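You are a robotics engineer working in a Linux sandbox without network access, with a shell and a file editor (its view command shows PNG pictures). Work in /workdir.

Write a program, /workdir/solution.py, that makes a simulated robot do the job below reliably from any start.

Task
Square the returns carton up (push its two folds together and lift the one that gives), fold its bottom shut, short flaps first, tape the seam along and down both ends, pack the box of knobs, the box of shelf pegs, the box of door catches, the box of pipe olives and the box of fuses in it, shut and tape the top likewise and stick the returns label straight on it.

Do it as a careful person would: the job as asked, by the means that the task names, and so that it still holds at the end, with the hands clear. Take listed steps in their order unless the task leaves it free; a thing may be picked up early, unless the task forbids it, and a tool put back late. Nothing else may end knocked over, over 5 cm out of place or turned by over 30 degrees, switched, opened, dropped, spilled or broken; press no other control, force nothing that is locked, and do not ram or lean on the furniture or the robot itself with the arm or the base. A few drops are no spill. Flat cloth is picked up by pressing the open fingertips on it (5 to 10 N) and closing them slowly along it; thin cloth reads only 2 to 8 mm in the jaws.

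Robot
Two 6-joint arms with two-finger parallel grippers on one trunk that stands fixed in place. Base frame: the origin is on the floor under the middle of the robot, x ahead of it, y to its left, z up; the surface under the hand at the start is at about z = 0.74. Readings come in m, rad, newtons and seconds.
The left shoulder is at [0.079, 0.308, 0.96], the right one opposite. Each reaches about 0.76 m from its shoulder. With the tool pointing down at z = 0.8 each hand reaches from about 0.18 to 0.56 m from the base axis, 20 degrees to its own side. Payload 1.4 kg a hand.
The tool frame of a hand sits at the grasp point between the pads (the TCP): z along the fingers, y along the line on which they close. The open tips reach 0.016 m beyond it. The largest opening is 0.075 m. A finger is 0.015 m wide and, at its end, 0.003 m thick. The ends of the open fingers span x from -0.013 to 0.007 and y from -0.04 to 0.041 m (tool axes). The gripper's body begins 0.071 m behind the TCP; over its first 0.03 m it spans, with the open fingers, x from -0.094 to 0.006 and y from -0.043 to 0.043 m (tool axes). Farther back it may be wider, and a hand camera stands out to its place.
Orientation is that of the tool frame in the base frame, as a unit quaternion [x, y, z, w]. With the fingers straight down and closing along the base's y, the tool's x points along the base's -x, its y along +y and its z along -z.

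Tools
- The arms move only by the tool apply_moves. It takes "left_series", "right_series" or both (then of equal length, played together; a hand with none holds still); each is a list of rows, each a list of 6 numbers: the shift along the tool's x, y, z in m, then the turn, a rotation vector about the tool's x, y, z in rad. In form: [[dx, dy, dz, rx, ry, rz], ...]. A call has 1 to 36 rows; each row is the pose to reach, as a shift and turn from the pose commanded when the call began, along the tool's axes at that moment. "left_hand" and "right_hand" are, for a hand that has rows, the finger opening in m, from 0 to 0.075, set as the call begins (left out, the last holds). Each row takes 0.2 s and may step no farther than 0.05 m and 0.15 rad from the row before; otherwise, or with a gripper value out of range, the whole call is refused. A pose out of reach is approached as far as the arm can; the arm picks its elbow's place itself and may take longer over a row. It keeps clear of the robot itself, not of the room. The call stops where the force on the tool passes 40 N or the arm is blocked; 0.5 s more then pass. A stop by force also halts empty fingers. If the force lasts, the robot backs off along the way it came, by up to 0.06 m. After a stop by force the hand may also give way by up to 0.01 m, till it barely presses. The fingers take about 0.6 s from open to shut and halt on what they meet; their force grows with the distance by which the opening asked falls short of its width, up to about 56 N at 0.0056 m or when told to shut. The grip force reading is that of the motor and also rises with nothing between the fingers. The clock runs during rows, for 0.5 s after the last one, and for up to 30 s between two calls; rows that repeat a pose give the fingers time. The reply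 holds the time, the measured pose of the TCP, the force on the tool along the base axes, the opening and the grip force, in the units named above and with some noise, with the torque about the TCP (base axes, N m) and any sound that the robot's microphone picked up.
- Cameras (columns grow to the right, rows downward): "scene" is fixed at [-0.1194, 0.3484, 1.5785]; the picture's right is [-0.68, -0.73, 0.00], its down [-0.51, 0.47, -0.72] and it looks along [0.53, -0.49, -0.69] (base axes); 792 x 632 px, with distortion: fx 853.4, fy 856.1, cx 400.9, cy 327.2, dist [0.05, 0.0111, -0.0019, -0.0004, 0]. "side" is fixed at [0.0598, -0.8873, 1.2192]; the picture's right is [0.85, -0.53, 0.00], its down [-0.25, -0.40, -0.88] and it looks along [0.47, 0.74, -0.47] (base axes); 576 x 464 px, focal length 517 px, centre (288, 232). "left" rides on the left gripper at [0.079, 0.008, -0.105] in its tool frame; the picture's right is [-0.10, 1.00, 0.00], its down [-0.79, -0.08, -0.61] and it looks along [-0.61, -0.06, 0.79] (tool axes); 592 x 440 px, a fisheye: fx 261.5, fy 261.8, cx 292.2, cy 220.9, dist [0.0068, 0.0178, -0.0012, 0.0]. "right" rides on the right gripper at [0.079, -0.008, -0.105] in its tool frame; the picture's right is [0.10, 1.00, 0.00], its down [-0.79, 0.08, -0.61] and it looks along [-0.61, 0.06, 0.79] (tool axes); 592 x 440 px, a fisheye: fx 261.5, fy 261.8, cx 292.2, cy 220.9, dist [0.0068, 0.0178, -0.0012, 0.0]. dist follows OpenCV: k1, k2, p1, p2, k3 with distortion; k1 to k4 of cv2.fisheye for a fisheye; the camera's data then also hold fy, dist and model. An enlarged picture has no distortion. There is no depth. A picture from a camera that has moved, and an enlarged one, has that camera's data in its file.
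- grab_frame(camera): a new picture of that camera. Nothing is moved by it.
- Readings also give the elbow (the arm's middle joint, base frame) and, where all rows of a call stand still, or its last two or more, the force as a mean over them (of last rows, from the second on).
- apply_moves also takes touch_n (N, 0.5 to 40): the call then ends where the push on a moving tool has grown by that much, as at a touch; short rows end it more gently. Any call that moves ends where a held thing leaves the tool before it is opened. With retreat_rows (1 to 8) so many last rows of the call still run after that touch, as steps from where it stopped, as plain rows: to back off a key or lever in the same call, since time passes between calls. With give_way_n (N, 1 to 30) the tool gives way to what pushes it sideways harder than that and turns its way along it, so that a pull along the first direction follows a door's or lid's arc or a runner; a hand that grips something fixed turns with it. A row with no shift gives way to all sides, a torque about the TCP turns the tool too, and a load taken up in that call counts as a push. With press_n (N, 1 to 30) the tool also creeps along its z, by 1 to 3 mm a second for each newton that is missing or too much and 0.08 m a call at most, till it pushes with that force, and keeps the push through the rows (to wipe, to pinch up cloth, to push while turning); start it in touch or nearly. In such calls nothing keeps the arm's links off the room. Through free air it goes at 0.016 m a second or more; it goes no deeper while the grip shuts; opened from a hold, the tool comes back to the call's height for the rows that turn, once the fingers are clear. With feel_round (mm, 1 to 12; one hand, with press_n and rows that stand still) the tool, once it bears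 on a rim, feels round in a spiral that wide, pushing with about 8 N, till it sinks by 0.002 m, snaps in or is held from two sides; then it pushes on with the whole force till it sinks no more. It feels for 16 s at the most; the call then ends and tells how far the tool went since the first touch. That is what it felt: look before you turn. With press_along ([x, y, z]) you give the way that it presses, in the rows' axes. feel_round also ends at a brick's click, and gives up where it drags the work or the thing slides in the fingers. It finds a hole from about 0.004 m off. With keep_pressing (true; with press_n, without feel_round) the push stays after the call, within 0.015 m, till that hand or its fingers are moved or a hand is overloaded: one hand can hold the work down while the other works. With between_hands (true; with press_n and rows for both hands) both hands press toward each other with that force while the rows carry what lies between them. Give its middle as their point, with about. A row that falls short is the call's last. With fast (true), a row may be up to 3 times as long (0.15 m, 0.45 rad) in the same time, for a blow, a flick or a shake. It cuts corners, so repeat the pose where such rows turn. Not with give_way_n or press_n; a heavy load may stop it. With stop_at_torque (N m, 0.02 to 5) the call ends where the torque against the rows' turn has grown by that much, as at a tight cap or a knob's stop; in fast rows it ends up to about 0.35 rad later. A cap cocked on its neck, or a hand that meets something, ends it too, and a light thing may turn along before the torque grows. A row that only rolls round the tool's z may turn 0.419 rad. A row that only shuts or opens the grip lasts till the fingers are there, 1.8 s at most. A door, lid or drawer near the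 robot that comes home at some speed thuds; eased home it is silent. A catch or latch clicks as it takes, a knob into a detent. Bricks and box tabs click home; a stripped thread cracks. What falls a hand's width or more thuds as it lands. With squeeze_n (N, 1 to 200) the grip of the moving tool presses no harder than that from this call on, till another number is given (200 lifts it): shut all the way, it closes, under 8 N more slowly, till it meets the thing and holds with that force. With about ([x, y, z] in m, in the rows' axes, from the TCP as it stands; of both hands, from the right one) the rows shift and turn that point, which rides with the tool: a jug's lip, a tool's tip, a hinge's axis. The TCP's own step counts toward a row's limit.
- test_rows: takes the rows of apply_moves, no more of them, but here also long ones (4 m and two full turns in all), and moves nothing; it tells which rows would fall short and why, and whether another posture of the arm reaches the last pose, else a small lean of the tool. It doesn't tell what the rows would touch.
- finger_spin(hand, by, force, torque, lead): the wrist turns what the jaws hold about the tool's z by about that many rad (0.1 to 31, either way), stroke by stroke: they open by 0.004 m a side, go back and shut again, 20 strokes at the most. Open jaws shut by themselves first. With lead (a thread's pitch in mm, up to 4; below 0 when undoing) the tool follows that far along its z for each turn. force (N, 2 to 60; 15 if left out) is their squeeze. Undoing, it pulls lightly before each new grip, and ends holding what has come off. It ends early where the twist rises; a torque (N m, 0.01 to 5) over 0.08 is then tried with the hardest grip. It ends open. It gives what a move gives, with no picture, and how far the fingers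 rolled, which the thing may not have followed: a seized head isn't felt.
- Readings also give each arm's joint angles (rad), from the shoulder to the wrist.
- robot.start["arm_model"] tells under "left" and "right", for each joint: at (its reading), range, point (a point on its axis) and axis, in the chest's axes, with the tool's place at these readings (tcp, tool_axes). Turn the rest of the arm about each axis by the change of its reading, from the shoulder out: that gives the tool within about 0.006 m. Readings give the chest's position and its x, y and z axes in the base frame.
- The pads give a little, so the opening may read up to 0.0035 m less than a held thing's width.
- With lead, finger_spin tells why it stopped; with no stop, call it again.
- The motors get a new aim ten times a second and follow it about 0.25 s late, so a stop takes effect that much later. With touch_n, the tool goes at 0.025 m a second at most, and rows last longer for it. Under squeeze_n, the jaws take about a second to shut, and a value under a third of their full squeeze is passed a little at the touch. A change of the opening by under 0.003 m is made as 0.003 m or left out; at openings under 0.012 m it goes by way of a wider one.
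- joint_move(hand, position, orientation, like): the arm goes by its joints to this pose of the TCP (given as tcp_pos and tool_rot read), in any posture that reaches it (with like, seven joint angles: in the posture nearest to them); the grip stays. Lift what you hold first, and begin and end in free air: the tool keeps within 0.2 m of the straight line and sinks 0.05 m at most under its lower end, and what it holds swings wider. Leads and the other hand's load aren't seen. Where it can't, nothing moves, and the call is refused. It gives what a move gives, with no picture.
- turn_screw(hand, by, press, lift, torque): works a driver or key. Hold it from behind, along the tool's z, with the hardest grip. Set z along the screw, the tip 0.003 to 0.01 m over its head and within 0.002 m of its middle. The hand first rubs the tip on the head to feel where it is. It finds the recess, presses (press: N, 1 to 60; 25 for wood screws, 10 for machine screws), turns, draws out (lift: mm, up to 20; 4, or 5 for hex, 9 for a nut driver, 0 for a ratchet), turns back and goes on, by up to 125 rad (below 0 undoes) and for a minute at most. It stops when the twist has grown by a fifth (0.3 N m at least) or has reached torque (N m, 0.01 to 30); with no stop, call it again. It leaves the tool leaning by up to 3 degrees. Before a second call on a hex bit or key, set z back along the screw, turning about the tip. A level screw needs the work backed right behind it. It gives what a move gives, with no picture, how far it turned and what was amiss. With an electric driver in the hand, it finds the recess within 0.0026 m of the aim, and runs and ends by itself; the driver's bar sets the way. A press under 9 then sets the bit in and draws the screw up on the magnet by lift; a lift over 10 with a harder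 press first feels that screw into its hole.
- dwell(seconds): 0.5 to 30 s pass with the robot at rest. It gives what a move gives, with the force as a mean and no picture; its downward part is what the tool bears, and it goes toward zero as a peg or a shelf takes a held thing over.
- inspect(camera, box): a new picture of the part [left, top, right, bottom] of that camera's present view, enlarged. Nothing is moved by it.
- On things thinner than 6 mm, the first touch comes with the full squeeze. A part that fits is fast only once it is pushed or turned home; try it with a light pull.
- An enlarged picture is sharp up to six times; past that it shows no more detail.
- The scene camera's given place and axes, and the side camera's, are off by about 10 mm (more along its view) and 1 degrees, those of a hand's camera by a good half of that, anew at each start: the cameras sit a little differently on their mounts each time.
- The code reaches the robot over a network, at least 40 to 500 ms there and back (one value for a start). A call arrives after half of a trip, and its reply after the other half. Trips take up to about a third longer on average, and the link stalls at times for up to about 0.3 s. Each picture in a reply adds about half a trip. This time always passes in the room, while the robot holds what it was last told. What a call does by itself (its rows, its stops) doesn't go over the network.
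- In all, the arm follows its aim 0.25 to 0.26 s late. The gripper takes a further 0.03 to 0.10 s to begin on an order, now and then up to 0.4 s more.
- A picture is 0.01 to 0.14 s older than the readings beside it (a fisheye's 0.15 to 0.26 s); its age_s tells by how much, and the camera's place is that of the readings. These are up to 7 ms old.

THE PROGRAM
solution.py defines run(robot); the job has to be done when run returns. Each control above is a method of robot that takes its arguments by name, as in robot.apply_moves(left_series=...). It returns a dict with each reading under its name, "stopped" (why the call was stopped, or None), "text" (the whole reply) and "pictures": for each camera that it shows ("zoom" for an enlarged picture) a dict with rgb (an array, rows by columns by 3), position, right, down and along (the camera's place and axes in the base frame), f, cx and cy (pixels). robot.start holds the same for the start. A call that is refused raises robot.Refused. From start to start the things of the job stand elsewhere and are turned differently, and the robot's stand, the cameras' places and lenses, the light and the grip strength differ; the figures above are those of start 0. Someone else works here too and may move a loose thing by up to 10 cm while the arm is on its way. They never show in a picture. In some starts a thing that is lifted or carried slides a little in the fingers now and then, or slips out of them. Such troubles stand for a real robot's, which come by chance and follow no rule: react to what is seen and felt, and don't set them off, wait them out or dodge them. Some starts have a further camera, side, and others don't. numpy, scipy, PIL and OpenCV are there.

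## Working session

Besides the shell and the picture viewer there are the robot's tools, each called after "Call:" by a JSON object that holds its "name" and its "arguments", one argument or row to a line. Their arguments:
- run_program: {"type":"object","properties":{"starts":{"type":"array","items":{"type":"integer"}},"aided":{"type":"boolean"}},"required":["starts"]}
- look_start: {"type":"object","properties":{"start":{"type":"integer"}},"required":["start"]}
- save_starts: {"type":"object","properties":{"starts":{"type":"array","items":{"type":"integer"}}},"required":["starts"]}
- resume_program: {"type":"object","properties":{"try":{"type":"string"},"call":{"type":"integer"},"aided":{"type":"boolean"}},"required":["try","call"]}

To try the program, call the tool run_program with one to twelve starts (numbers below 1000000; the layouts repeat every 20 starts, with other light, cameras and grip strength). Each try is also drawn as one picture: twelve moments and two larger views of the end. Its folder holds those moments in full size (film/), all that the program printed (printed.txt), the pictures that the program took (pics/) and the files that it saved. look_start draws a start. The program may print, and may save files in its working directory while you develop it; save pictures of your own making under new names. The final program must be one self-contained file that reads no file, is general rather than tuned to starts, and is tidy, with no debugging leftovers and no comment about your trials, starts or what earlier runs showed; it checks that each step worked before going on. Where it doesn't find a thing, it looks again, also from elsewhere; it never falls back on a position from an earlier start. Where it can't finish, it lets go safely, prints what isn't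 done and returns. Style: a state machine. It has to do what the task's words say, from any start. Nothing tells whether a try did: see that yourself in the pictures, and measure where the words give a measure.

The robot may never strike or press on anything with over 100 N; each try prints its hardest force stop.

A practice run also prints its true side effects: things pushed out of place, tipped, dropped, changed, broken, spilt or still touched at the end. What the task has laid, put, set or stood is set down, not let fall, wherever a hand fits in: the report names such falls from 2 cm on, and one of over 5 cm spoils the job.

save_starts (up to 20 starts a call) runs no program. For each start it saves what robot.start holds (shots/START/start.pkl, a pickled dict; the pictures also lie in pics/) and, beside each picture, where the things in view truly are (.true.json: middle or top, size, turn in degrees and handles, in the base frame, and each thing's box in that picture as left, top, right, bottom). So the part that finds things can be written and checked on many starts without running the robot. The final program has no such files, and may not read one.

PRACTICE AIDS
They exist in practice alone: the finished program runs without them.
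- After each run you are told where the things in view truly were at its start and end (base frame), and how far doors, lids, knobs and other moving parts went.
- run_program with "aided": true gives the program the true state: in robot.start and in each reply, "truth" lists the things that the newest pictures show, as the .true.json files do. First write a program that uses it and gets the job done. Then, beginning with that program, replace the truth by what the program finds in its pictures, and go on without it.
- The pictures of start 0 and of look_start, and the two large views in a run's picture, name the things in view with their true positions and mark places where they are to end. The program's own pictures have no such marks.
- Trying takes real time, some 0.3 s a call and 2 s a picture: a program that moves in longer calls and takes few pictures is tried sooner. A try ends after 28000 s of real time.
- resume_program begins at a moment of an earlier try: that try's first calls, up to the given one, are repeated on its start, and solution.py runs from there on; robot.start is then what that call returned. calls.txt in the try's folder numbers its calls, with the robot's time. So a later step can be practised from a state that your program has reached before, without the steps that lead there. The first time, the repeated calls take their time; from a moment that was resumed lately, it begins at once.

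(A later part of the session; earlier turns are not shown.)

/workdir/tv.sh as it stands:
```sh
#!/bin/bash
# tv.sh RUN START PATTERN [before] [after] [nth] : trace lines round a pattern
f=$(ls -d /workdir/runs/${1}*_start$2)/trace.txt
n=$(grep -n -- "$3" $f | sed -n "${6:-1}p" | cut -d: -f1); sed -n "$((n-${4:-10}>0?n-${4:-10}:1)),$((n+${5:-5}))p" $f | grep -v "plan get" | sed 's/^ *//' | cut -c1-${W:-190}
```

```bash
cd /workdir && cat src/k_tape.py
```

```text
# ----------------------------------------------------------------------------
# Taping. The right hand draws the gun over the carton from its +x end to its -x end, the handle leading,
# while the left hand holds the flaps and the carton down.
# ----------------------------------------------------------------------------
AT_END, LANDING, ON_TOP, DOWN_THE_END = END + ROLLER, END - 0.015, LID + ROLLER, LID - 0.052
HOLDING, STEADYING, BRACED = vec(2, 0, -15), vec(0, -2.5, -13), vec(-2, -1.5, -14)


def handle_grip(place, lean, side, cant=0.0):
    """The tool in the gun's frame, leaning toward the roller and canted round the handle.
    Its camera is on the roller's side, or (-1) on the other."""
    R = rot(X, cant) @ axes(vec(np.sin(lean), 0, -np.cos(lean)), x=times(side, X))
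    return pose(vec(place, HANDLE[1], 0.008 * np.abs(cant) - 0.002), R)


HANDLE_OPENING = 0.054
WORKING_GRIP = handle_grip(-0.19, rad(22), 1)


def gun_at(carton, x, z, tilt):
    """The gun with its roller at a place in the plane of the seam, its handle raised by some angle (degrees)."""
    ahead = vec(np.cos(rad(tilt)), 0, -np.sin(rad(tilt)))
    side = vec(np.sin(rad(tilt)), 0, np.cos(rad(tilt)))
    return carton.T @ pose(vec(x, 0, z), columns(ahead, side, np.cross(ahead, side)))


def gun_way(first, last):
    """Places, tilts and pushes of the gun: up the first end, along the top, over the edge, down the other end,
    the cut, and away."""
    x = vec(AT_END, AT_END, 0.075, 0, ROLLER - END, -END, -AT_END - 0.012, -AT_END, -AT_END, -AT_END - 0.03)
    z = vec(DOWN_THE_END, LID, *[ON_TOP] * 3, ON_TOP + 0.008, ON_TOP, *[DOWN_THE_END] * 3)
    tilt = vec(first, first, first - 20, (first + last) / 2 - 10, last + 10, last, last, last, 60, 55)
    return x, z, tilt, vec((-6, -6, 0, 0, 0, 0, 0, 6, 5, 0), 0, (0, 0, -7, -7, -7, 0, 0, 0, 0, 0))


class Taping(Folding):
    def rate_handle(self, poses):
        """How well the right hand can come down on the lying gun in each of some poses."""
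        return self.rate("right", chained(over(poses, 0.07), poses), HANDLE_OPENING, ("table", GUN), gripped=self.room["table"])

    def free_for_gun(self, ways):
        """For each row of places, whether the gun can go through them; it may be touching something now."""
        gun = self.things[GUN]
        room = self.room_at(gun, np.concatenate([gun.T[None], ways.reshape(-1, 4, 4)]), [GUN])
        return room[1:].reshape(ways.shape[:2]).min(1) > min(room[0] - 0.004, 0.004)

    def tow_gun(self, goal):
        """Draws the gun by a fingertip behind the boss of its hub, so that its handle comes nearer to a goal."""
        gun, arm = self.things[GUN], self.arms["right"]
        hub, way = at(gun.T, HUB + 0.026 * Z), at(goal, HANDLE) - at(gun.T, HANDLE)
        aside, far, turn, lean = (v[:, 0] for v in choices(rad(np.arange(-90, 91, 30)), (0.04, 0.07, 0.1), rad([-20, 0, 20]),
                                                           rad(np.arange(0, 66, 5))))
        ahead = heading(yaw_of(way) + aside)
        start, pull = tip_at(hub - 0.022 * ahead, aimed(yaw_of(hub - SHOULDER["right"]) + turn, lean)), times(far, ahead)
        poses = np.stack([raised(start, 0.035), start, shifted(start, pull)], 1)
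        room = self.rate("right", poses, but=[GUN])
        free = self.free_for_gun(shifted(gun.T, times(vec(0.5, 1), pull[:, None])))
        score = 1 - norm(way - pull) + 2 * np.minimum(room, 0.012) - 0.01 * lean + 5 * self.whim(len(room))
        k = best(np.where(free & (room > 0.002), score, -1), "reach the gun")
        note("  tow", pull[k].round(3), deg(lean[k]), room[k].round(3))  # DEV
        self.approach("right", poses[k], 0)
        if not self.confirm(GUN, "right"):
            raise Moved("the tape gun isn't where it was thought to be")
        _, start, end = shifted(poses[k], at(self.things[GUN].T, HUB) - at(gun.T, HUB))
        self.move({"right": raised(start, 0.015)})
        self.settle("right")
        self.move({"right": raised(start, -0.004)}, speed=0.04)
        self.move({"right": Path(chained(start, start, end), times(vec(0, 3, 3), ahead[k]) - 4 * Z)}, speed=0.05, hold=1)
        self.move({"right": raised(arm.now, vec(0, 0.05))})
        self.enter(GUN, self.things[GUN].placed(shifted(self.things[GUN].T, pull[k])))
        self.confirm(GUN, "right")

    def shift_gun(self, places, worth):
        """Takes the gun to the best of some places, or part of the way there: close over the table, or,
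        if only a canted hand reaches it, along the table in a grip too light to roll it. Where no grip
        will do, it is towed."""
        def way(place, share):
            return between(gun.T @ pose(HANDLE), place @ pose(HANDLE), share) @ pose(-HANDLE)

        gun, arm, shares, stages = self.things[GUN], self.arms["right"], vec(1, 0.65, 0.35), vec(0.25, 0.5, 0.75)
        keep = np.argsort(-worth)[:150]
        goal = places[keep[0]] if len(keep) else self.taken_from.get(GUN, gun.T)
        places, worth = way(places[keep, None], shares).reshape(-1, 4, 4), (worth[keep, None] - 0.1 * (1 - shares)).ravel()
        free = self.free_for_gun(way(places[:, None], np.append(stages, 1)))
        places, worth = places[free], worth[free]
        place, lean, side, cant = choices((-0.195, -0.235, -0.275), rad([-34, -22, -10, 0, 10, 22, 34, 46]), (1, -1),
                                          rad([0, -12, -28, -42, -54, 12, 28, 42]))
        grips = handle_grip(place, lean, side, cant)
        balls = arm.balls(arm.linkage.inverse(gun.T @ grips[:, 0])[0], HANDLE_OPENING)
        picks = np.minimum(self.rate_handle(gun.T @ grips), 0.011 + gaps_of(balls, gun.bounds()[1:], gripped=gun.bounds()))
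        ease = 1.5 * np.minimum(picks, 0.016) + (0.2 * place - 0.04 * np.abs(cant) - 0.015 * np.abs(lean))[:, 0]
        ease += self.whim(len(picks)) - 0.03 * self.misses(GUN, grips[:, 0])
        plans = []
        for i in [i for i in np.argsort(-ease) if picks[i] > 0.003 and len(places)]:
            room = np.minimum(self.rate_handle(places[:, None] @ grips[i]),
                              self.rate("right", way(places[:, None], stages) @ grips[i], 0.02, ("table", GUN)))
            score = np.where(room > 0.003, ease[i] + np.minimum(room, 0.014) + worth + 1, -1)
            if score.max() > 0:
                plans.append((score.max(), i, np.argmax(score)))
            if len(plans) == 10:
                break
        if not plans:
            return self.tow_gun(goal)
        _, i, k = max(plans)
        note("  gun to", origin(places[k]).round(3), deg(yaw_of(axis(places[k], 0))).round(), worth[k].round(3), picks[i].round(3), place[i], deg(lean[i]), side[i], deg(cant[i]))  # DEV
        dragged = abs(cant[i, 0]) > rad(20)
        self.grasp("right", GUN, grips[i, 0], HANDLE_OPENING, squeeze=18 if dragged else None)
        gun = self.things[GUN]
        poses = way(places[k], np.linspace(0, 1, 9)) @ grips[i, 0]
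        if dragged:
            arm.weight = 0.0
            self.move({"right": Path(poses, 2 * unit(origin(poses[-1]) - origin(poses[0])), NOWHERE)}, speed=0.06, turn=0.35, hold=1)
        else:
            self.move({"right": raised(poses, 0.012)}, speed=0.08, turn=0.5, hold=1)
        self.leave("right", places[k], HANDLE_OPENING)

    def gun_places(self, reach, turns):
        """Free places for the gun round the one where it was found, and how far they are from that."""
        line = np.linspace(-reach, reach, 15 if reach > 0.03 else 5)
        dx, dy, turn = choices(line, line, turns)
        middle = self.taken_from.get(GUN, self.things[GUN].T) @ pose(GUN_MIDDLE)
        places = (shifted(middle, vec(dx, dy, 0)) @ pose(R=rot(Z, turn)) @ pose(-GUN_MIDDLE))[:, 0]
        zone = [block(site, LENGTH + 0.3, WIDTH + 0.15, 0.3) for site in (self.bottom_site, self.top_site) if reach > 0.03]
        free = self.room_at(self.things[GUN], places, [GUN], zone) > 0.015
        return places[free], (np.hypot(dx, dy) + 0.08 * np.abs(turn))[free, 0]

    def resting_places(self):
        """Places where the gun can be taken and laid down in the working grip."""
        places, far = self.gun_places(0.22, rad(np.arange(0, 101, 10)))
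        room = self.rate_handle(places[:, None] @ WORKING_GRIP)
        return places[room > 0.008], (np.minimum(room, 0.018) - 0.1 * far)[room > 0.008]

    def berth(self):
        """The room that the gun needs on its way to the best of those places."""
        gun, (places, worth) = self.things[GUN], self.resting_places()
        way = between(gun.T, places[np.argmax(worth)], vec(0.5, 1)) if len(places) else []
        return [(T, half + 0.02) for place in way for T, half in gun.placed(place).bounds()]

    def take_gun(self):
        for _ in range(6):
            if self.rate_handle(self.things[GUN].T @ WORKING_GRIP[None, None])[0] < 0.004:
                self.shift_gun(*self.resting_places())
        self.pick("right", GUN, WORKING_GRIP, HANDLE_OPENING)

    def lay_gun(self):
        places, worth = self.resting_places()
        self.put("right", places[best(worth + 1, "lay the gun down")], HANDLE_OPENING)

    def stow_gun(self):
        """Puts the gun back as it was found."""
        for _ in range(6):
            distance, angle = gap(self.things[GUN].T @ pose(GUN_MIDDLE), self.taken_from[GUN] @ pose(GUN_MIDDLE))
            if distance < 0.026 and angle < rad(14):
                return
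            places, far = self.gun_places(0.014, rad([-8, -4, 0, 4, 8]))
            self.shift_gun(places, -0.6 * far)
        raise Trouble("the gun isn't back in its place")

    def plan_taping(self, carton):
        """The gun's tilts at the two ends, and the left hand's holds: across the seam, beside it, and behind the gun.
        The last has to be near the middle, or the gun would spin the carton round it."""
        shut, right, left = carton.folded(range(4), SHUT), self.arms["right"], self.arms["left"]
        gun, in_hand = Gun(), inv(WORKING_GRIP)
        held = np.column_stack([at(in_hand, gun.balls()[:, :3]), gun.balls()[:, 3]])
        first, last = choices((95, 100, 105, 110), (20, 25, 30, 35))
        x, z, tilt, push = gun_way(first[:, 0], last[:, 0])
        poses = gun_at(carton, x, z, tilt) @ WORKING_GRIP
        wrench = (Path(poses, np.tile(along(carton.T, push), (len(poses), 1)), origin(in_hand)).wrench
                  + Path(poses, (gun.weight - right.weight) * Z, at(in_hand, gun.middle)).wrench).reshape(len(poses), -1, 6)
        room = self.rate("right", poses, 0.02, ["carton", GUN], touched=shut.blocks(), held=held, wrench=wrench)
        k = int(np.argmax(np.minimum(room, 0.015) - 0.0002 * (np.abs(first - 105) + np.abs(last - 30))[:, 0]))
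        postures = right.bearing(poses[k], wrench[k])
        (middles, radii), (commanded, _) = (right.linkage.balls(Q, 0.02, held) for Q in postures)

        def hold(poses, width, force, stages, cost, **exempt):
            """The robot keeps the arms apart as they are commanded, which is well ahead of where they press."""
            other = middles[stages].reshape(-1, 3), np.tile(radii, len(middles[stages]))
            wrench = np.append(along(carton.T, force), NOWHERE)
            room = np.minimum(self.rate("left", chained(raised(poses, 0.073), poses), width, ["carton", GUN], other=other, **exempt),
                              self.rate("left", poses, width, list(self.room), wrench=wrench))
            told = left.bearing(poses[:, 0], wrench)[1]
            strain = left.strain(poses[:, 0], told)
            room, fine = np.minimum(room, 0.1 - 0.095 * strain), room > -0.01
            told_other = commanded[stages, :FINGERS.stop].reshape(-1, 3), np.tile(radii[:FINGERS.stop], len(middles[stages]))
            for Q in (told[fine], left.linkage.inverse(raised(poses[fine, 0], 0.035))[0]):
                P, sizes = left.balls(Q)
                room[fine] = np.minimum(room[fine], off_balls(P[:, :BODY.start], sizes[:BODY.start], *told_other) - 0.023)
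            i = int(np.argmax(2 * np.minimum(room, 0.016) - 0.014 * strain - cost[:, 0] + self.whim(len(cost))))
            return room[i], inv(carton.T) @ poses[i, 0]

        x, lean, tip, turn, face = choices((-0.01, -0.03, -0.05, -0.07), rad(np.arange(0, 46, 5)), rad([-8, 0, 8]), rad([-15, 0, 15]), (0, math.pi))
        across = hold(carton.T @ tip_at(vec(x, 0, LID), rot(X, tip) @ aimed(turn, lean, face)), OPEN, 1.2 * HOLDING, slice(3),
                      0.05 * np.abs(x + 0.03) + 0.02 * np.abs(tip) + 0.015 * np.abs(turn), gripped=shut.blocks())
        x, yaw, lean, roll = choices((-0.1, -0.08, -0.06, -0.04, -0.02), rad(np.arange(-130, -19, 10)),
                                     rad(np.arange(30, 73, 7)), rad(np.arange(-180, 180, 30)))
        beside = hold(tip_at(at(carton.T, vec(x, 0.064, LID)), aimed(yaw, lean, roll)), 0, STEADYING, slice(2, 7),
                      0.1 * np.abs(x + 0.04), touched=shut.blocks())
        x, y, yaw, lean, roll = choices((-0.07, -0.05, -0.03), (0.012, 0.03, 0.048), rad(np.arange(-140, -59, 10)),
                                        rad(np.arange(35, 71, 7)), rad(np.arange(-180, 180, 30)))
        behind = hold(tip_at(at(carton.T, vec(x, y, LID)), aimed(yaw, lean, roll)), 0, BRACED, slice(6, None),
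                      0.15 * np.abs(x + 0.03) + 0.4 * y, touched=shut.blocks())
        rooms, holds = zip(across, beside, behind)
        note("  taping", first[k], last[k], room[k].round(3), *(f"| {r:.3f} {at(T, TIP)[:2].round(3)} {axis(T, 2).round(2)}" for r, T in zip(rooms, holds)))  # DEV
        return min(room[k], *rooms), (first[k, 0], last[k, 0]), holds

    def set_for_taping(self):
        """Where the arms have little room for taping the carton, draws it to a place where they have more:
        at its site or, failing that, toward the other one."""
        self.watch()
        for _ in range(2):
            room = self.plan_taping(self.carton)[0]
            if room > (0.008, 0.004)[self.tries[self.state] % 2] and gap(self.carton.T, self.set_at(self.site).T)[0] < 0.05:
                return
            plans, other = [], self.bottom_site if self.site is self.top_site else self.top_site
            for site in between(self.site, other, vec(0, 0.5, 1)):
                for k, (x, turn) in enumerate(((0.004, 1), (0.014, 4), (-0.01, -1), (0.025, 6))):
                    goal = self.set_at(nudged(site, vec(x, -0.004, 0, 0, 0, rad(turn))))
                    plans.append((self.plan_taping(goal)[0] - 0.001 * k, goal))
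                most, goal = max(plans, key=lambda plan: plan[0])
                if max(most, room) > -0.003:
                    break
            if most < min(room + 0.003, 0.01):
                return
            self.draw_to(goal)

    def hold_flaps(self, hold):
        """Presses both long flaps down with the open left hand, then narrows it to the seam."""
        self.travel({"left": raised(self.carton.T @ hold, 0.072)}, {"left": OPEN}, margin=0.015)
        self.confirm_carton(["left"])
        T, push = self.carton.T @ hold, along(self.carton.T, HOLDING)
        self.move({"left": raised(T, 0.066)})
        self.settle("left")
        self.move({"left": Path(raised(T, vec(0.045, 0.02, 0)), times(vec(0.13, 0.67, 1.2), push))}, speed=0.06)
        if self.off_course("left")[2] > 0.018:
            raise Trouble("the flaps haven't gone down")
        self.eyes.expect(self.carton.folded(range(4), SHUT), carton_doubt(0.006, 0.04, 0.03, dict.fromkeys(LONG, 0.05)))
        self.watch(["left"])
        aside = abs(at(inv(self.carton.T) @ self.arms["left"].now, TIP)[1])
        note("  hold aside", round(aside, 4))  # DEV
        if aside > 0.016:
            raise Trouble("the left hand has slid off the seam")
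        self.move({"left": Path(T, push)}, grip={"left": 0.028 + 1.6 * aside}, hold=3)
        self.eyes.expect(self.carton.folded(range(4), SHUT), carton_doubt(0.004, 0.03, 0.02))

    def gauge_gun(self):
        """Looks at the gun in the hand, for where its roller is."""
        name, grip, width = self.holding["right"]
        tool = self.arms["right"].now
        gun = HeldGun(tool, grip)
        views = self.views(corners(gun.bounds()), ["right"])
        for view in views:
            view.screen = view.screen[:-len(self.arms["right"].held)]
        fit = self.eyes.refine(gun, views, vec(0.003, 0.001, 0.003, 0.01, 0.05, 0.01), self.screens(), 0, starts=(30, 4, 1))
        self.show("gauge", views, fit)  # DEV
        note("  roller in hand off by", (1000 * at(inv(gun.T), origin(fit.thing.T))).round(1))  # DEV
        if fit.share < 0.25:
            raise Slipped("the gun has slipped in the hand")
        if fit.share > 0.4:
            self.holding["right"] = name, inv(fit.thing.T) @ tool, width

    def roller(self):
        """Where the gun's roller is, in the carton's frame."""
        p = origin(inv(self.carton.T) @ self.arms["right"].now @ inv(self.holding["right"][1]))
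        note("    roller", (1000 * p).round(), self.heard.count("rip"), "snap" in self.heard)  # DEV
        return p

    def draw(self, x, z, tilt, push=NOWHERE, speed=0.04, lead=NOWHERE, brace=None, hold=0):
        """Takes the roller through some places with some push, and has the left hand change its own to brace."""
        grip = self.holding["right"][1]
        poses = shifted(gun_at(self.carton, np.atleast_1d(x), z, np.asarray(tilt, float)) @ grip, along(self.carton.T, lead))
        paths = {"right": Path(poses, along(self.carton.T, push), origin(inv(grip)))}
        if brace is not None:
            paths["left"] = Path(self.arms["left"].goal, along(self.carton.T, brace))
        self.move(paths, speed, 0.45, hold=hold)
        self.check_hold("right")

    def roll_end(self, end, start, stop, tilt, brace):
        """Rolls up or down an end of the carton; again, if the roller slips over the edge or too little tape
        is heard to come off. Gives the roller's distance along the carton."""
        for attempt, force in enumerate((6, 6.5, 7)):
            self.heard = []
            self.draw(end * (AT_END + 0.012), start, tilt, speed=0.06)
            self.settle("right")
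            self.draw(end * (AT_END - 0.006), start, tilt)
            x, lead = self.roller()[0], NOWHERE
            for share in (0.5, 1):
                self.draw(x, start, tilt, -end * share * force * X, 0.08, lead, brace)
                there = self.roller()
                lead = -min(2 * max(there[2] - start, 0), 0.025) * Z
                if abs(there[0] - x) > 0.02:
                    start -= 0.005 * (start > stop)
                    break
            else:
                self.draw(x, stop, tilt, -end * force * X, lead=lead * (start < stop), hold=1)
                there = self.roller()
                if abs(there[0] - x) < 0.02 and (self.heard.count("rip") >= 2 or attempt):
                    return x
            clear = there[2] + 0.012 * (there[2] > LID)
            self.draw(vec(there[0], end * (AT_END + 0.012)), clear, tilt, speed=0.08)
            self.eyes.loosen(carton_doubt(0.005, 0.05))
            self.watch(["left"])
        raise Trouble("the roller doesn't stay on the carton's end")

    def roll_top(self, start, places, z, tilts, lead=NOWHERE):
        """Presses the roller on the seam, rolls it from place to place, steering by where it has got to,
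        and eases off."""
        self.draw(start, z, np.interp(start, *tilts), vec(-1.5, 0, -8), 0.08, lead * Y, hold=1)
        for x in places:
            self.draw(x, z, np.interp(x, *tilts), -7.5 * Z, 0.05, lead)
            there = self.roller()
            lead = np.clip(lead + (vec(x, 0, 0) - there) * (0.8, 0.6, 0), -0.02, 0.02)
            if abs(there[0] - x) > 0.045 or abs(there[1]) > 0.03 or there[2] < z - 0.025:
                raise Trouble("the roller has left the seam")
        self.draw(there[0], z, np.interp(x, *tilts), -1.5 * Z, 0.08)
        return lead

    def start_strip(self, first, on_top):
        """Tapes up the first end and over the edge. Gives the roller's height on the top, and its lead there."""
        self.gauge_gun()
        self.watch()
        x = self.roll_end(1, DOWN_THE_END, LID - 0.012, first, HOLDING + 0.5 * X)
        self.draw(x, self.roller()[2], first, speed=0.08, brace=HOLDING - X)
        self.heard = []
        self.draw(vec(x + 0.004, x, LANDING), vec(LID, LID + 0.026, LID + 0.022), first - vec(0, 5, 10), speed=0.06)
        self.settle("right")
        self.draw(LANDING, ON_TOP - 0.006, first - 10)
        z = min(self.roller()[2], ON_TOP - 0.002)
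        lead = self.roll_top(LANDING, (0.085, 0.062), z, on_top)
        if "rip" not in self.heard:
            raise Trouble("no tape comes off on the seam")
        return z, lead

    def tape(self):
        """One strip: up the first end, along the seam, down the other end, and the cut."""
        self.set_for_taping()
        self.take_gun()
        score, (first, last), (across, beside, behind) = self.plan_taping(self.carton)
        best(np.array([score + 0.006]), "tape the carton where it stands")
        xs, zs, tilts, _ = gun_way(first, last)
        self.approach("right", gun_at(self.carton, xs[:3] + vec(0.035, 0, 0), zs[:3], tilts[:3]) @ WORKING_GRIP, margin=0.018)
        self.check_hold("right")
        unheld, on_top = self.carton, (xs[4:0:-1], tilts[4:0:-1])
        try:
            self.hold_flaps(across)
            z, lead = self.start_strip(first, on_top)
        except Trouble:
            self.eyes.expect(unheld.placed(self.carton.T), carton_doubt(0.004, 0.03))
            raise
        self.shift_hold(beside)
        self.roll_top(self.roller()[0] + 0.005, (0.025, -0.015, -0.055, -0.085, -0.1, xs[4]), z, on_top, lead)
        self.draw(xs[5:7], z + vec(0.008, 0), last, speed=0.06)
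        self.shift_hold(behind)
        x = self.roll_end(-1, z - 0.023, DOWN_THE_END, last, BRACED)
        self.cut(x)
        self.taped = self.state
        self.draw(x - vec(0, 0.03), DOWN_THE_END, 55, speed=0.08, brace=STEADYING)
        self.lift_left()
        self.travel({"left": PARKED["left"]})
        self.draw(x - 0.035, LID + 0.04, 55, speed=0.12)
        self.lay_gun()

    def lift_left(self):
        """Lifts the left hand off the carton and draws it back a little, away from the other arm."""
        T = self.arms["left"].now
        self.move({"left": chained(T, raised(T, 0.02), shifted(T, 0.055 * Z - (0.04, 0.04, 0) * axis(T, 2)))}, speed=0.12)

    def shift_hold(self, hold):
        """Takes the left hand off the carton and presses it down elsewhere with a fingertip."""
        self.lift_left()
        self.travel({"left": raised(self.carton.T @ hold, 0.035)}, {"left": 0}, margin=0.012)
        self.eyes.loosen(carton_doubt(0.004, 0.04, flaps=dict.fromkeys(LONG, 0.06)))
        self.watch(["left"])
        away, push = np.sign(at(hold, TIP)[0] - self.roller()[0]) * X, along(self.carton.T, STEADYING)
        outward = (0.066 - at(hold, TIP)[1]) * Y
        for aside in (NOWHERE, 0.012 * away, outward, outward - 0.014 * away, 0.025 * away):
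            T = self.carton.T @ shifted(hold, aside)
            with contextlib.suppress(Crowded):
                return self.move({"left": Path(chained(raised(T, 0.02), T, T), times(vec(0, 0, 1), push))}, speed=0.08, tested=True)
        raise Trouble("the left hand finds no room on the carton")

    def cut(self, x):
        """Tilts the gun against the end till its blade is heard to part the tape."""
        self.heard = []
        for tilt, force in ((45, 4), (56, 5), (66, 6), (75, 6)):
            there = self.roller()[0]
            if "snap" in self.heard:
                return
            if there > x + 0.03:
                raise Trouble("the roller has slipped off the carton's end")
            self.draw(there, DOWN_THE_END, tilt, force * X, speed=0.05)

    def taped_share(self, line, hand, normal):
        """How much of a line on the carton shows tape: it has another colour than the card beside it, or a glare."""
        P = at(self.carton.T, line[:, None, None] + times([(-0.01, -0.014, -0.037, -0.046), (0.01, 0.014, 0.037, 0.046)], Y) + 0.002 * normal)
        self.face(hand, P[::4, 0, 0], along(self.carton.T, normal), 0.7)
        view = self.eyes.take(hand)
        tones, seen = view.sample(P, self.carton.blocks())
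        more = tones[:, :, :2].mean(2) - tones[:, :, 2:].mean(2)
        more[..., 0] = 0.5 * np.maximum(more[..., 0], 0)
        seen = seen.all(2)
        shown = (norm(more) * seen).sum(1) > 0.06 * seen.sum(1)
        note("  tape", "".join("?" if not s.any() else str(int(np.clip(30 * m[s].mean(), 0, 9))) for m, s in zip(norm(more), seen)))  # DEV
        im = view.rgb.copy(); [cv2.circle(im, tuple(p.round().astype(int).tolist()), 1, (0, 255, 0), -1) for p in view.project(P[::3]).reshape(-1, 2)]; cv2.imwrite(f"see/{self.calls():04d}_tape.jpg", im[:, :, ::-1])  # DEV
        return shown[seen.any(1)].mean() if seen.any() else 0.0

    def check_tape(self):
        self.stand_back()
        self.eyes.loosen(carton_doubt(0.006, 0.05, flaps=dict.fromkeys(LONG, 0.04)))
        self.watch()
        if self.least(LONG) < 70:
            return False
        self.eyes.carton = self.carton.folded(range(4), SHUT)
        down = LID - np.arange(0.006, 0.034, 0.003)
        return (self.taped_share(vec(np.arange(0.006 - END, END - 0.005, 0.004), 0, LID), "right", Z) > 0.92
                and self.taped_share(vec(END, 0, down), "right", X) > 0.75
                and self.taped_share(vec(-END, 0, down), "left", -X) > 0.75)
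```

View /workdir/runs/092_start536/film/11_667s.png

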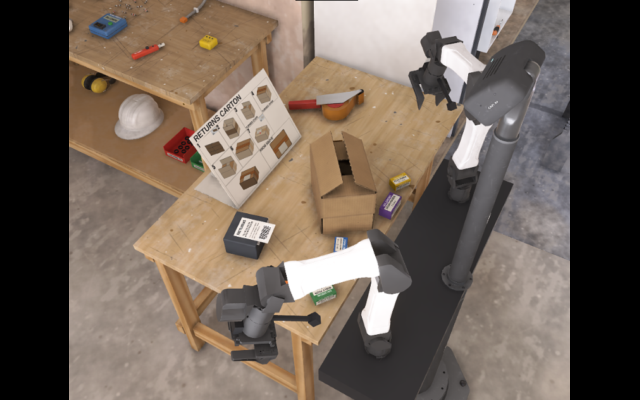

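```bash
cd /workdir && cat runs/092_start536/printed.txt | tail -20; echo; cat runs/092_start534/printed.txt | tail -30; W=200 ./tv.sh 092 534 "left the tool" 8 16 | cut -c1-220
```

```text
While trying to tape the bottom: stopped in row 7 (right hand): the held thing left the tool.
While backing off: the tape gun can't be found.
While trying to tape the bottom: the tape gun can't be found.
While trying to tape the bottom: the tape gun can't be found.
While trying to tape the bottom: the tape gun can't be found.
While trying to tape the bottom: the tape gun can't be found.
While trying to tape the bottom: the tape gun can't be found.
While trying to tape the bottom: the tape gun can't be found.
While trying to tape the bottom: the tape gun can't be found.
Not done: tape the bottom; turn the carton over; pack the boxes; fold the top's short flaps; fold the top's long flaps; tape the top; put the tape gun back; peel the label off; lay it on the carton; press it on.

While trying to fold the bottom's long flaps: the long flaps don't stay folded.
While trying to fold the bottom's long flaps: the long flaps don't stay folded.
While trying to fold the bottom's long flaps: the long flaps don't stay folded.
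While trying to tape the bottom: stopped in row 20 (right hand): the held thing left the tool.
While backing off: the tape gun can't be found.
While trying to turn the carton over: the carton isn't seen.
While trying to turn the carton over: the carton isn't seen.
While trying to turn the carton over: the carton isn't seen.
While trying to turn the carton over: the carton isn't seen.
While trying to pack the boxes: the carton isn't seen.
While trying to tape the top: the tape gun can't be found.
While trying to tape the top: the tape gun can't be found.
While trying to tape the top: the tape gun can't be found.
While trying to tape the top: the tape gun can't be found.
While trying to tape the top: the tape gun can't be found.
While trying to tape the top: the tape gun can't be found.
While trying to tape the top: the tape gun can't be found.
While trying to tape the top: the tape gun can't be found.
Not done: tape the top; put the tape gun back; peel the label off; lay it on the carton; press it on.
roller [-135.    3.    2.] 0 False
[532] t=555.2 r p=[279,12,1057] e=[-1,1,4] a=2 F=[-7,6,-2] w=22/52 | heard: snap
roller [-137.    4.    3.] 0 True
[533] t=556.8 l p=[433,-86,940] e=[-3,-3,6] a=1 F=[2,1,16] w=0 r p=[256,39,1051] e=[0,2,-1] a=1 F=[0,-3,-5] w=22/52
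[534] t=559.0 l p=[440,-50,989] e=[1,-1,-6] a=1 F=[0,-1,-1] w=0
[536] t=563.5 l p=[272,499,998] e=[2,-1,-2] a=0 F=[1,2,2] w=0
[537] t=564.9 r p=[253,44,1142] e=[-1,2,-2] a=1 F=[0,-2,-7] w=22/52
plan lay the gun down: 1.0092 (49 of 49)
[539] t=570.5 r p=[624,-372,1048] e=[0,0,0] a=0 F=[-1,0,0] w=0 | stopped: stopped in row 20 (right hand): the held thing left the tool; the commanded pose is now the measured one | heard: thud
!!! TROUBLE BOTTOM_TAPE stopped in row 20 (right hand): the held thing left the tool
[542] t=573.1 l p=[273,498,998] e=[0,0,0] a=0 F=[0,1,0] w=0 r p=[644,-371,1100] e=[10,2,34] a=7 F=[0,0,-1] w=0
[543] t=574.3 l p=[272,498,998] e=[0,0,0] a=0 F=[0,1,0] w=0
[544] t=576.1 r p=[644,-371,1100] e=[10,2,35] a=7 F=[-1,0,-1] w=0
[546] t=578.6 r p=[572,-344,929] e=[0,1,2] a=1 F=[-3,1,0] w=0
see find tape gun: nothing
[551] t=581.0 r p=[564,-412,961] e=[0,-2,1] a=1 F=[-2,1,-1] w=0
see find tape gun: nothing
[556] t=583.6 r p=[558,-331,881] e=[-2,-1,-1] a=0 F=[-1,0,0] w=0
see find tape gun: nothing
[561] t=586.3 r p=[549,-174,1007] e=[2,1,-4] a=1 F=[2,0,0] w=0
see find tape gun: nothing
[566] t=589.6 r p=[561,-454,937] e=[-1,-2,1] a=0 F=[-2,1,-1] w=0
see find tape gun: nothing
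[571] t=592.1 r p=[595,-374,968] e=[-1,-2,-1] a=1 F=[-2,1,0] w=0
see find tape gun: nothing
```

View /workdir/runs/092_start534/film.png

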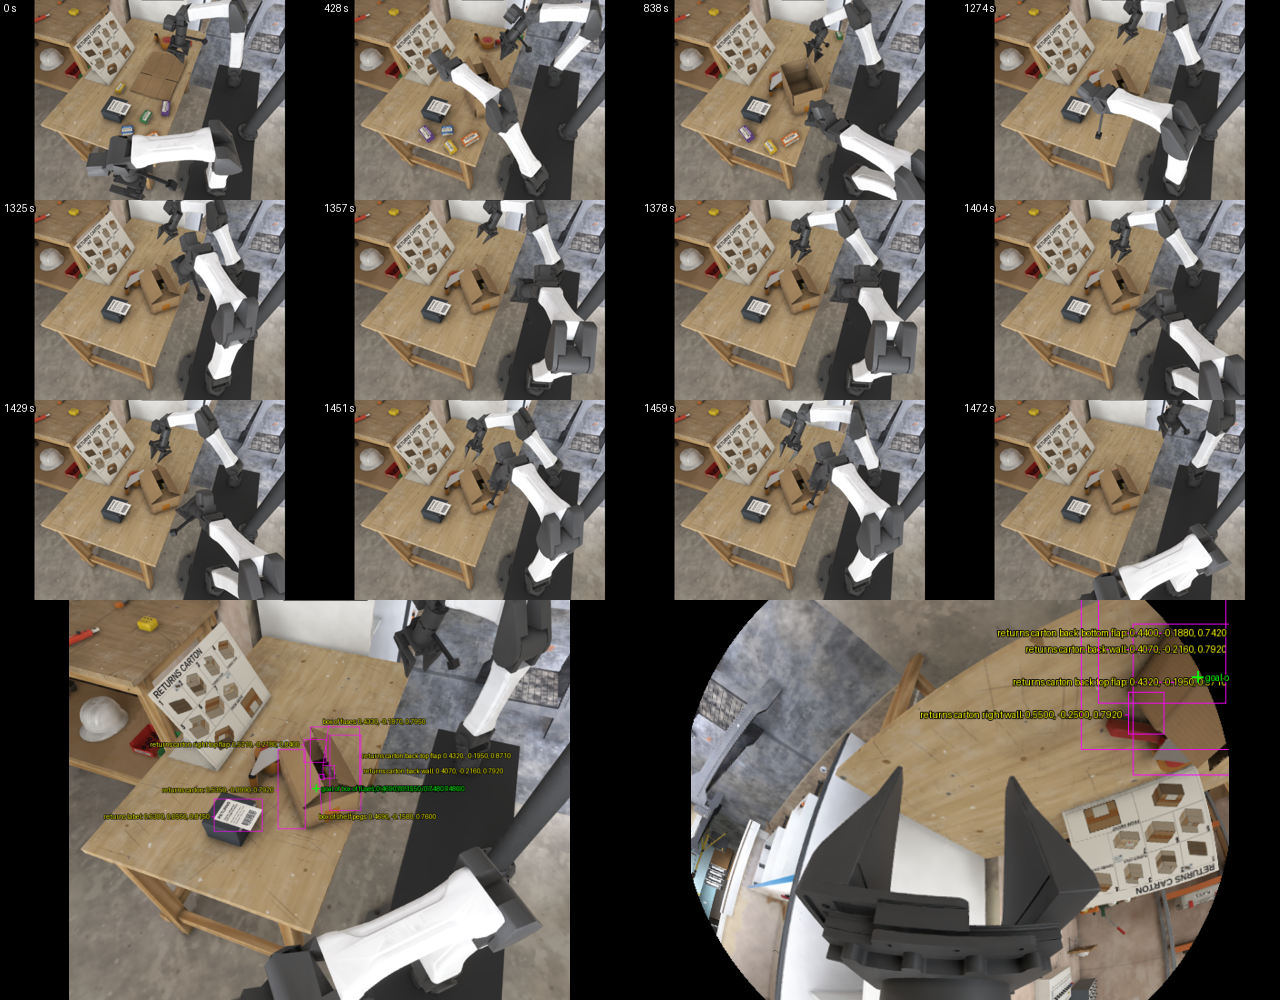

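```bash
cd /workdir && cat src/g_bench.py
```

```text
# ----------------------------------------------------------------------------
# What all steps share: looking, making way, picking up and putting down.
# ----------------------------------------------------------------------------
SURE = 0.66


class Moved(Trouble):
    """A thing is not where it was when the step was planned."""


def best(score, why, least=0.0):
    """The index of the best of some choices, if that is good enough."""
    k = int(np.argmax(score))
    note(f"  plan {why}: {score[k]:.4f} ({int((score > least).sum())} of {len(score)})")  # DEV
    if score[k] < least:
        raise Trouble(f"the arms can't {why}")
    return k


def hovering(T, by=0.06):
    """A tool drawn off its work, half up and half back."""
    return shifted(T, times(by, unit(Z - axis(T, 2))))


def over(T, by):
    """The same, but in the plane of the jaws."""
    up = Z - times(axis(T, 1) @ Z, axis(T, 1))
    return shifted(T, times(by, unit(up - axis(T, 2))))


def gazes(target, distances):
    """Tool poses from which a hand's camera has a point in plain sight, beside the fingers."""
    azimuth, height, roll, far = choices(rad(np.arange(0, 360, 20)), rad([28, 42, 56, 70, 84]),
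                                         rad(np.arange(0, 360, 30)), distances)
    ray = aimed(azimuth, math.pi / 2 - height, roll)
    return pose(target - times(far, ray[..., 2]), ray @ rot(X, rad(-22))) @ inv(HAND_CAMERA)


def downward(Q, poses):
    """The worth of looking from above."""
    return 3 * along(poses @ HAND_CAMERA, rot(X, rad(22))[:, 2]) @ -Z


class Bench(Motion):
    """The robot at its bench, and what it knows of the things there."""

    def __init__(self, robot):
        super().__init__(robot)
        self.things = {}
        self.holding = {}
        self.taken_from = {}
        self.missed = []

    @property
    def carton(self):
        return self.eyes.carton

    def whim(self, shape):
        """A little chance for the scores of some choices, so that a step that failed is tried another way."""
        tries = self.tries[self.state]
        return 0.002 * min(tries, 3) * np.random.default_rng(tries).random(shape)

    def misses(self, name, grips):
        """How often a thing has been missed with a grip much like each of some."""
        return sum(np.all(np.less(gap(grips, grip), [[0.015], [0.3]]), 0) for missed, grip in self.missed if missed == name)

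    def enter(self, name, thing):
        """Notes where a thing lies."""
        self.things[name] = thing
        self.room[name] = thing.bounds()

    def screens(self, *but):
        """What may hide a thing from a camera."""
        return self.blocks((*FIXTURES, "card", "unseen", *but))

    def swept(self, hand, poses, width=0.0):
        """The balls of an arm in all of some poses."""
        middles, radii = self.arms[hand].balls(self.arms[hand].linkage.inverse(poses.reshape(-1, 4, 4))[0], width)
        return middles.reshape(-1, 3), np.tile(radii, len(middles))

    def vantage(self, hand, target, other, distances=(0.3, 0.38, 0.46), worth=None, solid=()):
        """A pose near the present one from which to look at a point, clear of the other arm's balls.
        Where there is none, the hand's parking pose."""
        arm = self.arms[hand]
        poses = gazes(target, distances)
        room = self.rate(hand, poses, arm.width, solid=solid, held=arm.held, other=other and (other[0], other[1] + 0.012))
        poses, room = poses[room > 0.01, 0], room[room > 0.01]
        if not len(poses):
            return PARKED[hand]
        Q = arm.linkage.inverse(poses)[0]
        score = 60 * np.minimum(room, 0.03) - 0.5 * joint_distance(Q, arm.joints) + 0.8 * axis(poses, 2) @ -Z
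        score += 3 * np.minimum(SIDE[hand] * (origin(poses)[:, 1] - target[1]), 0.2)
        return poses[np.argmax(score + (worth(Q, poses) if worth else 0))]

    def approach(self, hand, poses, width=None, margin=0.025, sweep=()):
        """Takes a hand to the first of some poses. Before that, the other arm gets out of the way of all
        of them, and of the blocks that the work will sweep through."""
        arm, idle, poses = self.arms[hand], self.arms[OTHER[hand]], poses.reshape(-1, 4, 4)
        widest, sweep = max(arm.width, width or 0), [(T, half + 0.02) for T, half in sweep]
        way = self.way(hand, poses[0], widest, None, margin / 2)
        middles, radii = self.swept(hand, poses if way is None else chained(arm.linkage.forward(way[::-3]), poses), widest)
        if gaps_of(idle.balls(), [*self.blocks(FIXTURES), *sweep], other=(middles, radii + 0.024)) < 0.01:
            aside = self.vantage(idle.hand, origin(self.carton.T), (middles, radii + 0.018), solid=sweep)
            blocked = self.ways({idle.hand: aside}, {idle.hand: idle.width}, margin) is None
            self.travel(PARKED if blocked else {idle.hand: aside})
        self.travel({hand: poses[0]}, None if width is None else {hand: width}, margin)

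    def retreat(self, hands):
        """Draws some hands off their work, each the way that is the freest and keeps off the other arm."""
        paths = {}
        for arm in map(self.arms.get, hands):
            T, other = arm.goal, self.arms[OTHER[arm.hand]]
            home, away = (unit(way * (1, 1, 0)) for way in (SHOULDER[arm.hand] - origin(T), origin(T) - origin(other.goal)))
            ways = chained(hovering(T), backed(T, 0.05), raised(T, 0.06), shifted(T, 0.04 * (Z + [home, away])), raised(T, 0.02))
            apart = off_balls(*arm.balls(arm.linkage.inverse(ways)[0]), *other.balls())
            score = np.minimum(self.rate(arm.hand, ways[:, None], arm.width, held=arm.held), 0.02) + 0.5 * np.minimum(apart, 0.035)
            paths[arm.hand] = ways[np.argmax(score)]
        if paths:
            self.move(paths, speed=0.12)

    def make_way(self, hand, blocks):
        """Parks an arm if it is in one of some blocks."""
        if gaps_of(self.arms[hand].balls(), blocks) < 0:
            self.travel({hand: PARKED[hand]})

    def face(self, hand, points, normal, least):
        """Takes a hand's camera to where it sees some points of a surface, near enough to its normal (a cosine)."""
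        def worth(Q, poses):
            eyes = origin(poses @ HAND_CAMERA)
            return 10 * (np.minimum(unit(eyes - middle) @ normal, least) - screened(eyes[:, None], points, self.carton.blocks()).mean(1))

        middle = points.mean(0)
        self.travel({hand: self.vantage(hand, middle, self.arms[OTHER[hand]].balls(), (0.22, 0.28, 0.36), worth)})

    def stand_back(self, hands=HANDS):
        """Takes hands to where they see the carton."""
        def worth(Q, poses):
            """The arm is not to hide the carton from the scene camera."""
            middles, radii = self.arms[hand].balls(Q)
            return 300 * self.whim(len(Q)) - 2.5 * behind(origin(self.eyes.fixed["scene"].T), points, middles, radii).mean(-1)

        target, points, goals = origin(self.carton.T), corners(self.carton.blocks()[1::3] + self.carton.blocks()[::3]), {}
        for hand in hands:
            other = OTHER[hand]
            balls = self.swept(other, goals[other], OPEN) if other in goals else self.arms[other].balls()
            goals[hand] = self.vantage(hand, target, balls, worth=worth)
        self.travel(goals)

    def views(self, P, hands=HANDS):
        """New views of some points, from the fixed cameras and from the hands that face them."""
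        views = [self.eyes.take(name, P) for name in self.eyes.fixed]
        for arm in map(self.arms.get, hands):
            rays = unit(at(inv(arm.linkage.camera(arm.joints)), P))
            if np.mean((rays[:, 2] > 0.55) & (rays[:, 1] < 0.3)) > 0.15:
                views.append(self.eyes.take(arm.hand))
        return views

    def shapes(self):
        """The shapes that the carton may have come to."""
        return [self.carton]

    def watch(self, hands=HANDS, sure=0.68):
        """Looks at the carton. Where too little of its outline is as expected, searches for it, also in other shapes.
        Either way up it has much the same outline, so both are tried while it is being turned over."""
        views, others = self.views(corners(self.carton.blocks()), hands), self.screens("carton")
        fit = self.eyes.fit(views, others)
        self.show("watch", views, fit)  # DEV
        if fit.share < sure:
            views = [self.eyes.take(name) for name in self.eyes.fixed] + [view for view in views if view.camera in HANDS]
            fit = self.seek(views, others, self.shapes(), fit)
        if self.state is State.TURN and abs(axis(fit.thing.T, 2)[2]) > 0.9:
            fit = self.rival(views, others, fit, fit.thing.placed(fit.thing.T @ pose(R=rot(X, math.pi))).grounded())
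        fit = self.unfold(views, others, fit)
        if fit.share < 0.5 or fit.count < 40:
            raise Trouble("the carton isn't seen")
        self.eyes.believe(fit)
        for view, T in zip(views, fit.cameras):
            view.T = T
        self.views_seen = views

    def seek(self, views, others, shapes, fit):
        """The best fit of the carton in any of some shapes, anywhere near."""
        known = self.eyes.carton, self.eyes.cov.copy()
        for shape, reach, turn in [(shape, *how) for how in ((0.14, 36), (0.2, 88)) for shape in shapes]:
            if turn > 36 and fit.share > 0.65:
                break
            tilt = 0.08 if np.abs(Z @ shape.T[:3, :3]).max() < 0.99 else 0.004
            loose = carton_doubt(0.01, 0.06, 0.1, dict.fromkeys(range(4), 0.15), height=0.003 + 0.1 * tilt, tilt=tilt)
            for guess in search(views[-3:], shape, reach, rad(np.arange(-turn, turn + 1, 4)), 3):
                self.eyes.expect(guess, loose)
                trial = self.eyes.fit(views, others, starts=(16, 4))
                if trial.evidence > fit.evidence + 10:
                    fit, known = trial, (guess, self.eyes.cov.copy())
            if fit.share > 0.85:
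                break
        self.eyes.carton, self.eyes.cov = known
        self.show("seek", views, fit)  # DEV
        return fit

    def unfold(self, views, others, fit):
        """A better fit, where one of the upper flaps stands otherwise than it was thought to."""
        met, carton = np.concatenate(fit.met), fit.thing
        for side in range(4):
            own = met[fit.part == 3 * side + 1]
            if len(own) < 6 or np.mean(own > 0.3) > 0.7:
                continue
            angles = rad(np.arange(-20, 116 if self.state > State.STAND else 32, 4))
            scores = [sum(evidence(Outline(view, carton.folded([side], angle), others).met(1.5)) for view in views)
                      for angle in angles]
            carton = carton.folded([side], angles[int(np.argmax(scores))])
        if max(abs(angle - fit.thing.flaps[key]) for key, angle in carton.flaps.items()) < rad(6):
            return fit
        return self.rival(views, others, fit, carton)

    def rival(self, views, others, fit, carton):
        """The better of a fit and that of the carton in another shape."""
        known = self.eyes.carton, self.eyes.cov.copy()
        self.eyes.expect(carton, carton_doubt(0.004, 0.03, 0.03, dict.fromkeys(range(4), 0.06), height=0.002))
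        trial = self.eyes.fit(views, others, starts=(8, 1))
        self.show("rival", views, trial)  # DEV
        if trial.evidence > fit.evidence + 5:
            return trial
        self.eyes.carton, self.eyes.cov = known
        return fit

    def confirm_carton(self, hands=HANDS):
        """Looks at the carton once more before touching it."""
        before = self.carton.T
        self.eyes.loosen(carton_doubt(0.003, 0.015, 0.005))
        self.watch(hands)
        distance, angle = gap(before, self.carton.T)
        if distance > 0.02 or angle > 0.15:
            raise Moved("the carton has moved")

    def find(self, name):
        """Searches the table for a thing, from one place after another."""
        thing, hunch, likely = self.things[name], None, None
        middle = at(thing.T, thing.heart)
        self.room.pop(name, None)
        for reach, offset in ((0.15, NOWHERE), (0.2, 0.05 * X), (0.2, -0.05 * X), (0.7, 0.15 * Y), (0.7, -0.15 * Y), (0.7, 0.1 * X)):
            target = at(hunch.T, hunch.heart) if hunch else middle + offset
            hand = "left" if target[1] > -0.1 else "right"
            self.make_way(OTHER[hand], [block(pose(target + 0.2 * Z), 0.2, 0.2, 0.4)])
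            self.travel({hand: self.vantage(hand, target, self.arms[OTHER[hand]].balls(), (0.24, 0.3, 0.38), downward)})
            views = [self.eyes.take(camera) for camera in (*self.eyes.fixed, hand)]
            spans = [np.clip(middle[i] + vec(-reach, reach), *limits) for i, limits in enumerate(self.table)]
            found, merit = self.eyes.locate(thing.postures(), views, *spans, self.screens())
            self.show("find " + name, views, self.eyes.last)  # DEV
            again = found and hunch and gap(found.T, hunch.T)[0] < 0.012
            if merit > SURE and (again or np.array_equal(found.size, thing.postures()[0].size)):
                return self.enter(name, found)
            hunch, likely = (None, found) if again else (found, likely)
        self.enter(name, likely or thing)
        if not likely:
            raise Trouble(f"the {name} can't be found")

    def confirm(self, name, hand):
        """Looks at a thing from close by, before it is touched or after it has been put down."""
        thing = self.things[name]
        views = self.views(corners(thing.bounds()), [hand])
        fit = self.eyes.refine(thing, views, doubt(0.005, 0.1, 0.003), self.screens(name), starts=(30, 4, 1))
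        self.show("confirm " + name, views, fit)  # DEV
        if fit.merit > 0.58:
            self.enter(name, fit.thing.placed(level(fit.thing.T, origin(thing.T)[2])))
        else:
            self.find(name)
        distance, angle = gap(thing.T, self.things[name].T)
        return distance < 0.02 and angle < 0.3

    def grasp(self, hand, name, grip, opening, skew=0.0, squeeze=None):
        """Grips a thing with the tool at a pose in the thing's frame; a skewed grip turns it into line."""
        def place():
            return self.things[name].T @ pose(R=rot(Z, skew)) @ grip

        self.approach(hand, chained(over(place(), 0.07), place()), opening)
        arm = self.arms[hand]
        if not self.confirm(name, hand) or arm.linkage.inverse(over(place(), vec(0.04, 0)))[1].min() < 0:
            raise Moved(f"the {name} isn't where it was thought to be")
        thing = self.things[name]
        self.taken_from.setdefault(name, thing.T)
        self.missed.append((name, grip))
        self.move({hand: over(place(), 0.04)})
        self.settle(hand)
        self.move({hand: place()}, speed=0.07)
        self.settle(hand)
        off = self.off_course(hand)
        if off[2] > 0.008 or abs(off @ axis(arm.goal, 1)) > 0.01 or norm(off) > 0.016:
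            arm.relax()
            self.move({hand: over(place(), 0.05)})
            raise Trouble(f"the {hand} hand doesn't get down round the {name}")
        self.grip({hand: 0}, squeeze_n=squeeze or thing.squeeze)
        across, size = np.abs(axis(grip, 1)), 2 * thing.bounds()[0][1]
        if arm.width > across @ size + 0.002:
            self.move({hand: raised(arm.goal, 0.003)}, hold=4)
        if not size[np.argmax(across)] - 0.008 < arm.width < across @ size + 0.008:
            self.grip({hand: opening})
            raise Trouble(f"the {hand} hand has missed the {name}")
        self.missed.pop()
        off, jaws = self.off_course(hand), axis(arm.goal, 1)
        grip, balls = shifted(grip, along(inv(thing.T), off - (off @ jaws) * jaws)), thing.balls()
        arm.take(thing.weight, at(inv(grip), thing.middle), np.column_stack([at(inv(grip), balls[:, :3]), balls[:, 3]]))
        self.holding[hand] = name, grip, arm.width
        del self.room[name]

    def pick(self, hand, name, grip, opening, skew=0.0):
        self.grasp(hand, name, grip, opening, skew)
        self.move({hand: over(self.arms[hand].goal, 0.05)})
        self.check_hold(hand)

    def check_hold(self, hand):
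        name, _, width = self.holding[hand]
        if self.arms[hand].width < width - self.things[name].play:
            raise Slipped(f"the {name} has slipped in the {hand} hand")

    def release(self, hand, place, opening):
        """Opens the hand where the thing that it holds has come to rest."""
        name = self.holding.pop(hand)[0]
        self.arms[hand].let_go()
        self.grip({hand: opening})
        self.enter(name, self.things[name].placed(place))

    def put(self, hand, place, opening):
        """Carries what a hand holds to a place on the table and leaves it there."""
        T = place @ self.holding[hand][1]
        self.approach(hand, chained(over(T, 0.05), T), margin=0.018)
        self.check_hold(hand)
        self.move({hand: chained(raised(T, 0.02), raised(T, 0.008))})
        self.leave(hand, place, opening)

    def leave(self, hand, place, opening):
        name, grip, _ = self.holding[hand]
        self.move({hand: raised(place @ grip, -0.003)}, speed=0.04)
        self.release(hand, place, opening)
        self.move({hand: over(place @ grip, vec(0.03, 0.07))}, speed=0.15, hold=1)
        self.confirm(name, hand)

    def room_at(self, thing, places, but=(), also=()):
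        """How far a thing would be from everything else at some places; below zero also where it overhangs."""
        P = at(places[:, None], spread(thing.placed(pose()).bounds()))
        foot, (low, high) = P[:, -25:, :2], np.transpose(self.table)
        room = np.minimum(foot - low, high - foot).min((1, 2)) - 0.005
        on = room > 0
        room[on] = off_blocks(P[on], [*self.blocks((*FIXTURES, *but)), *also]).min(1)
        return room
```

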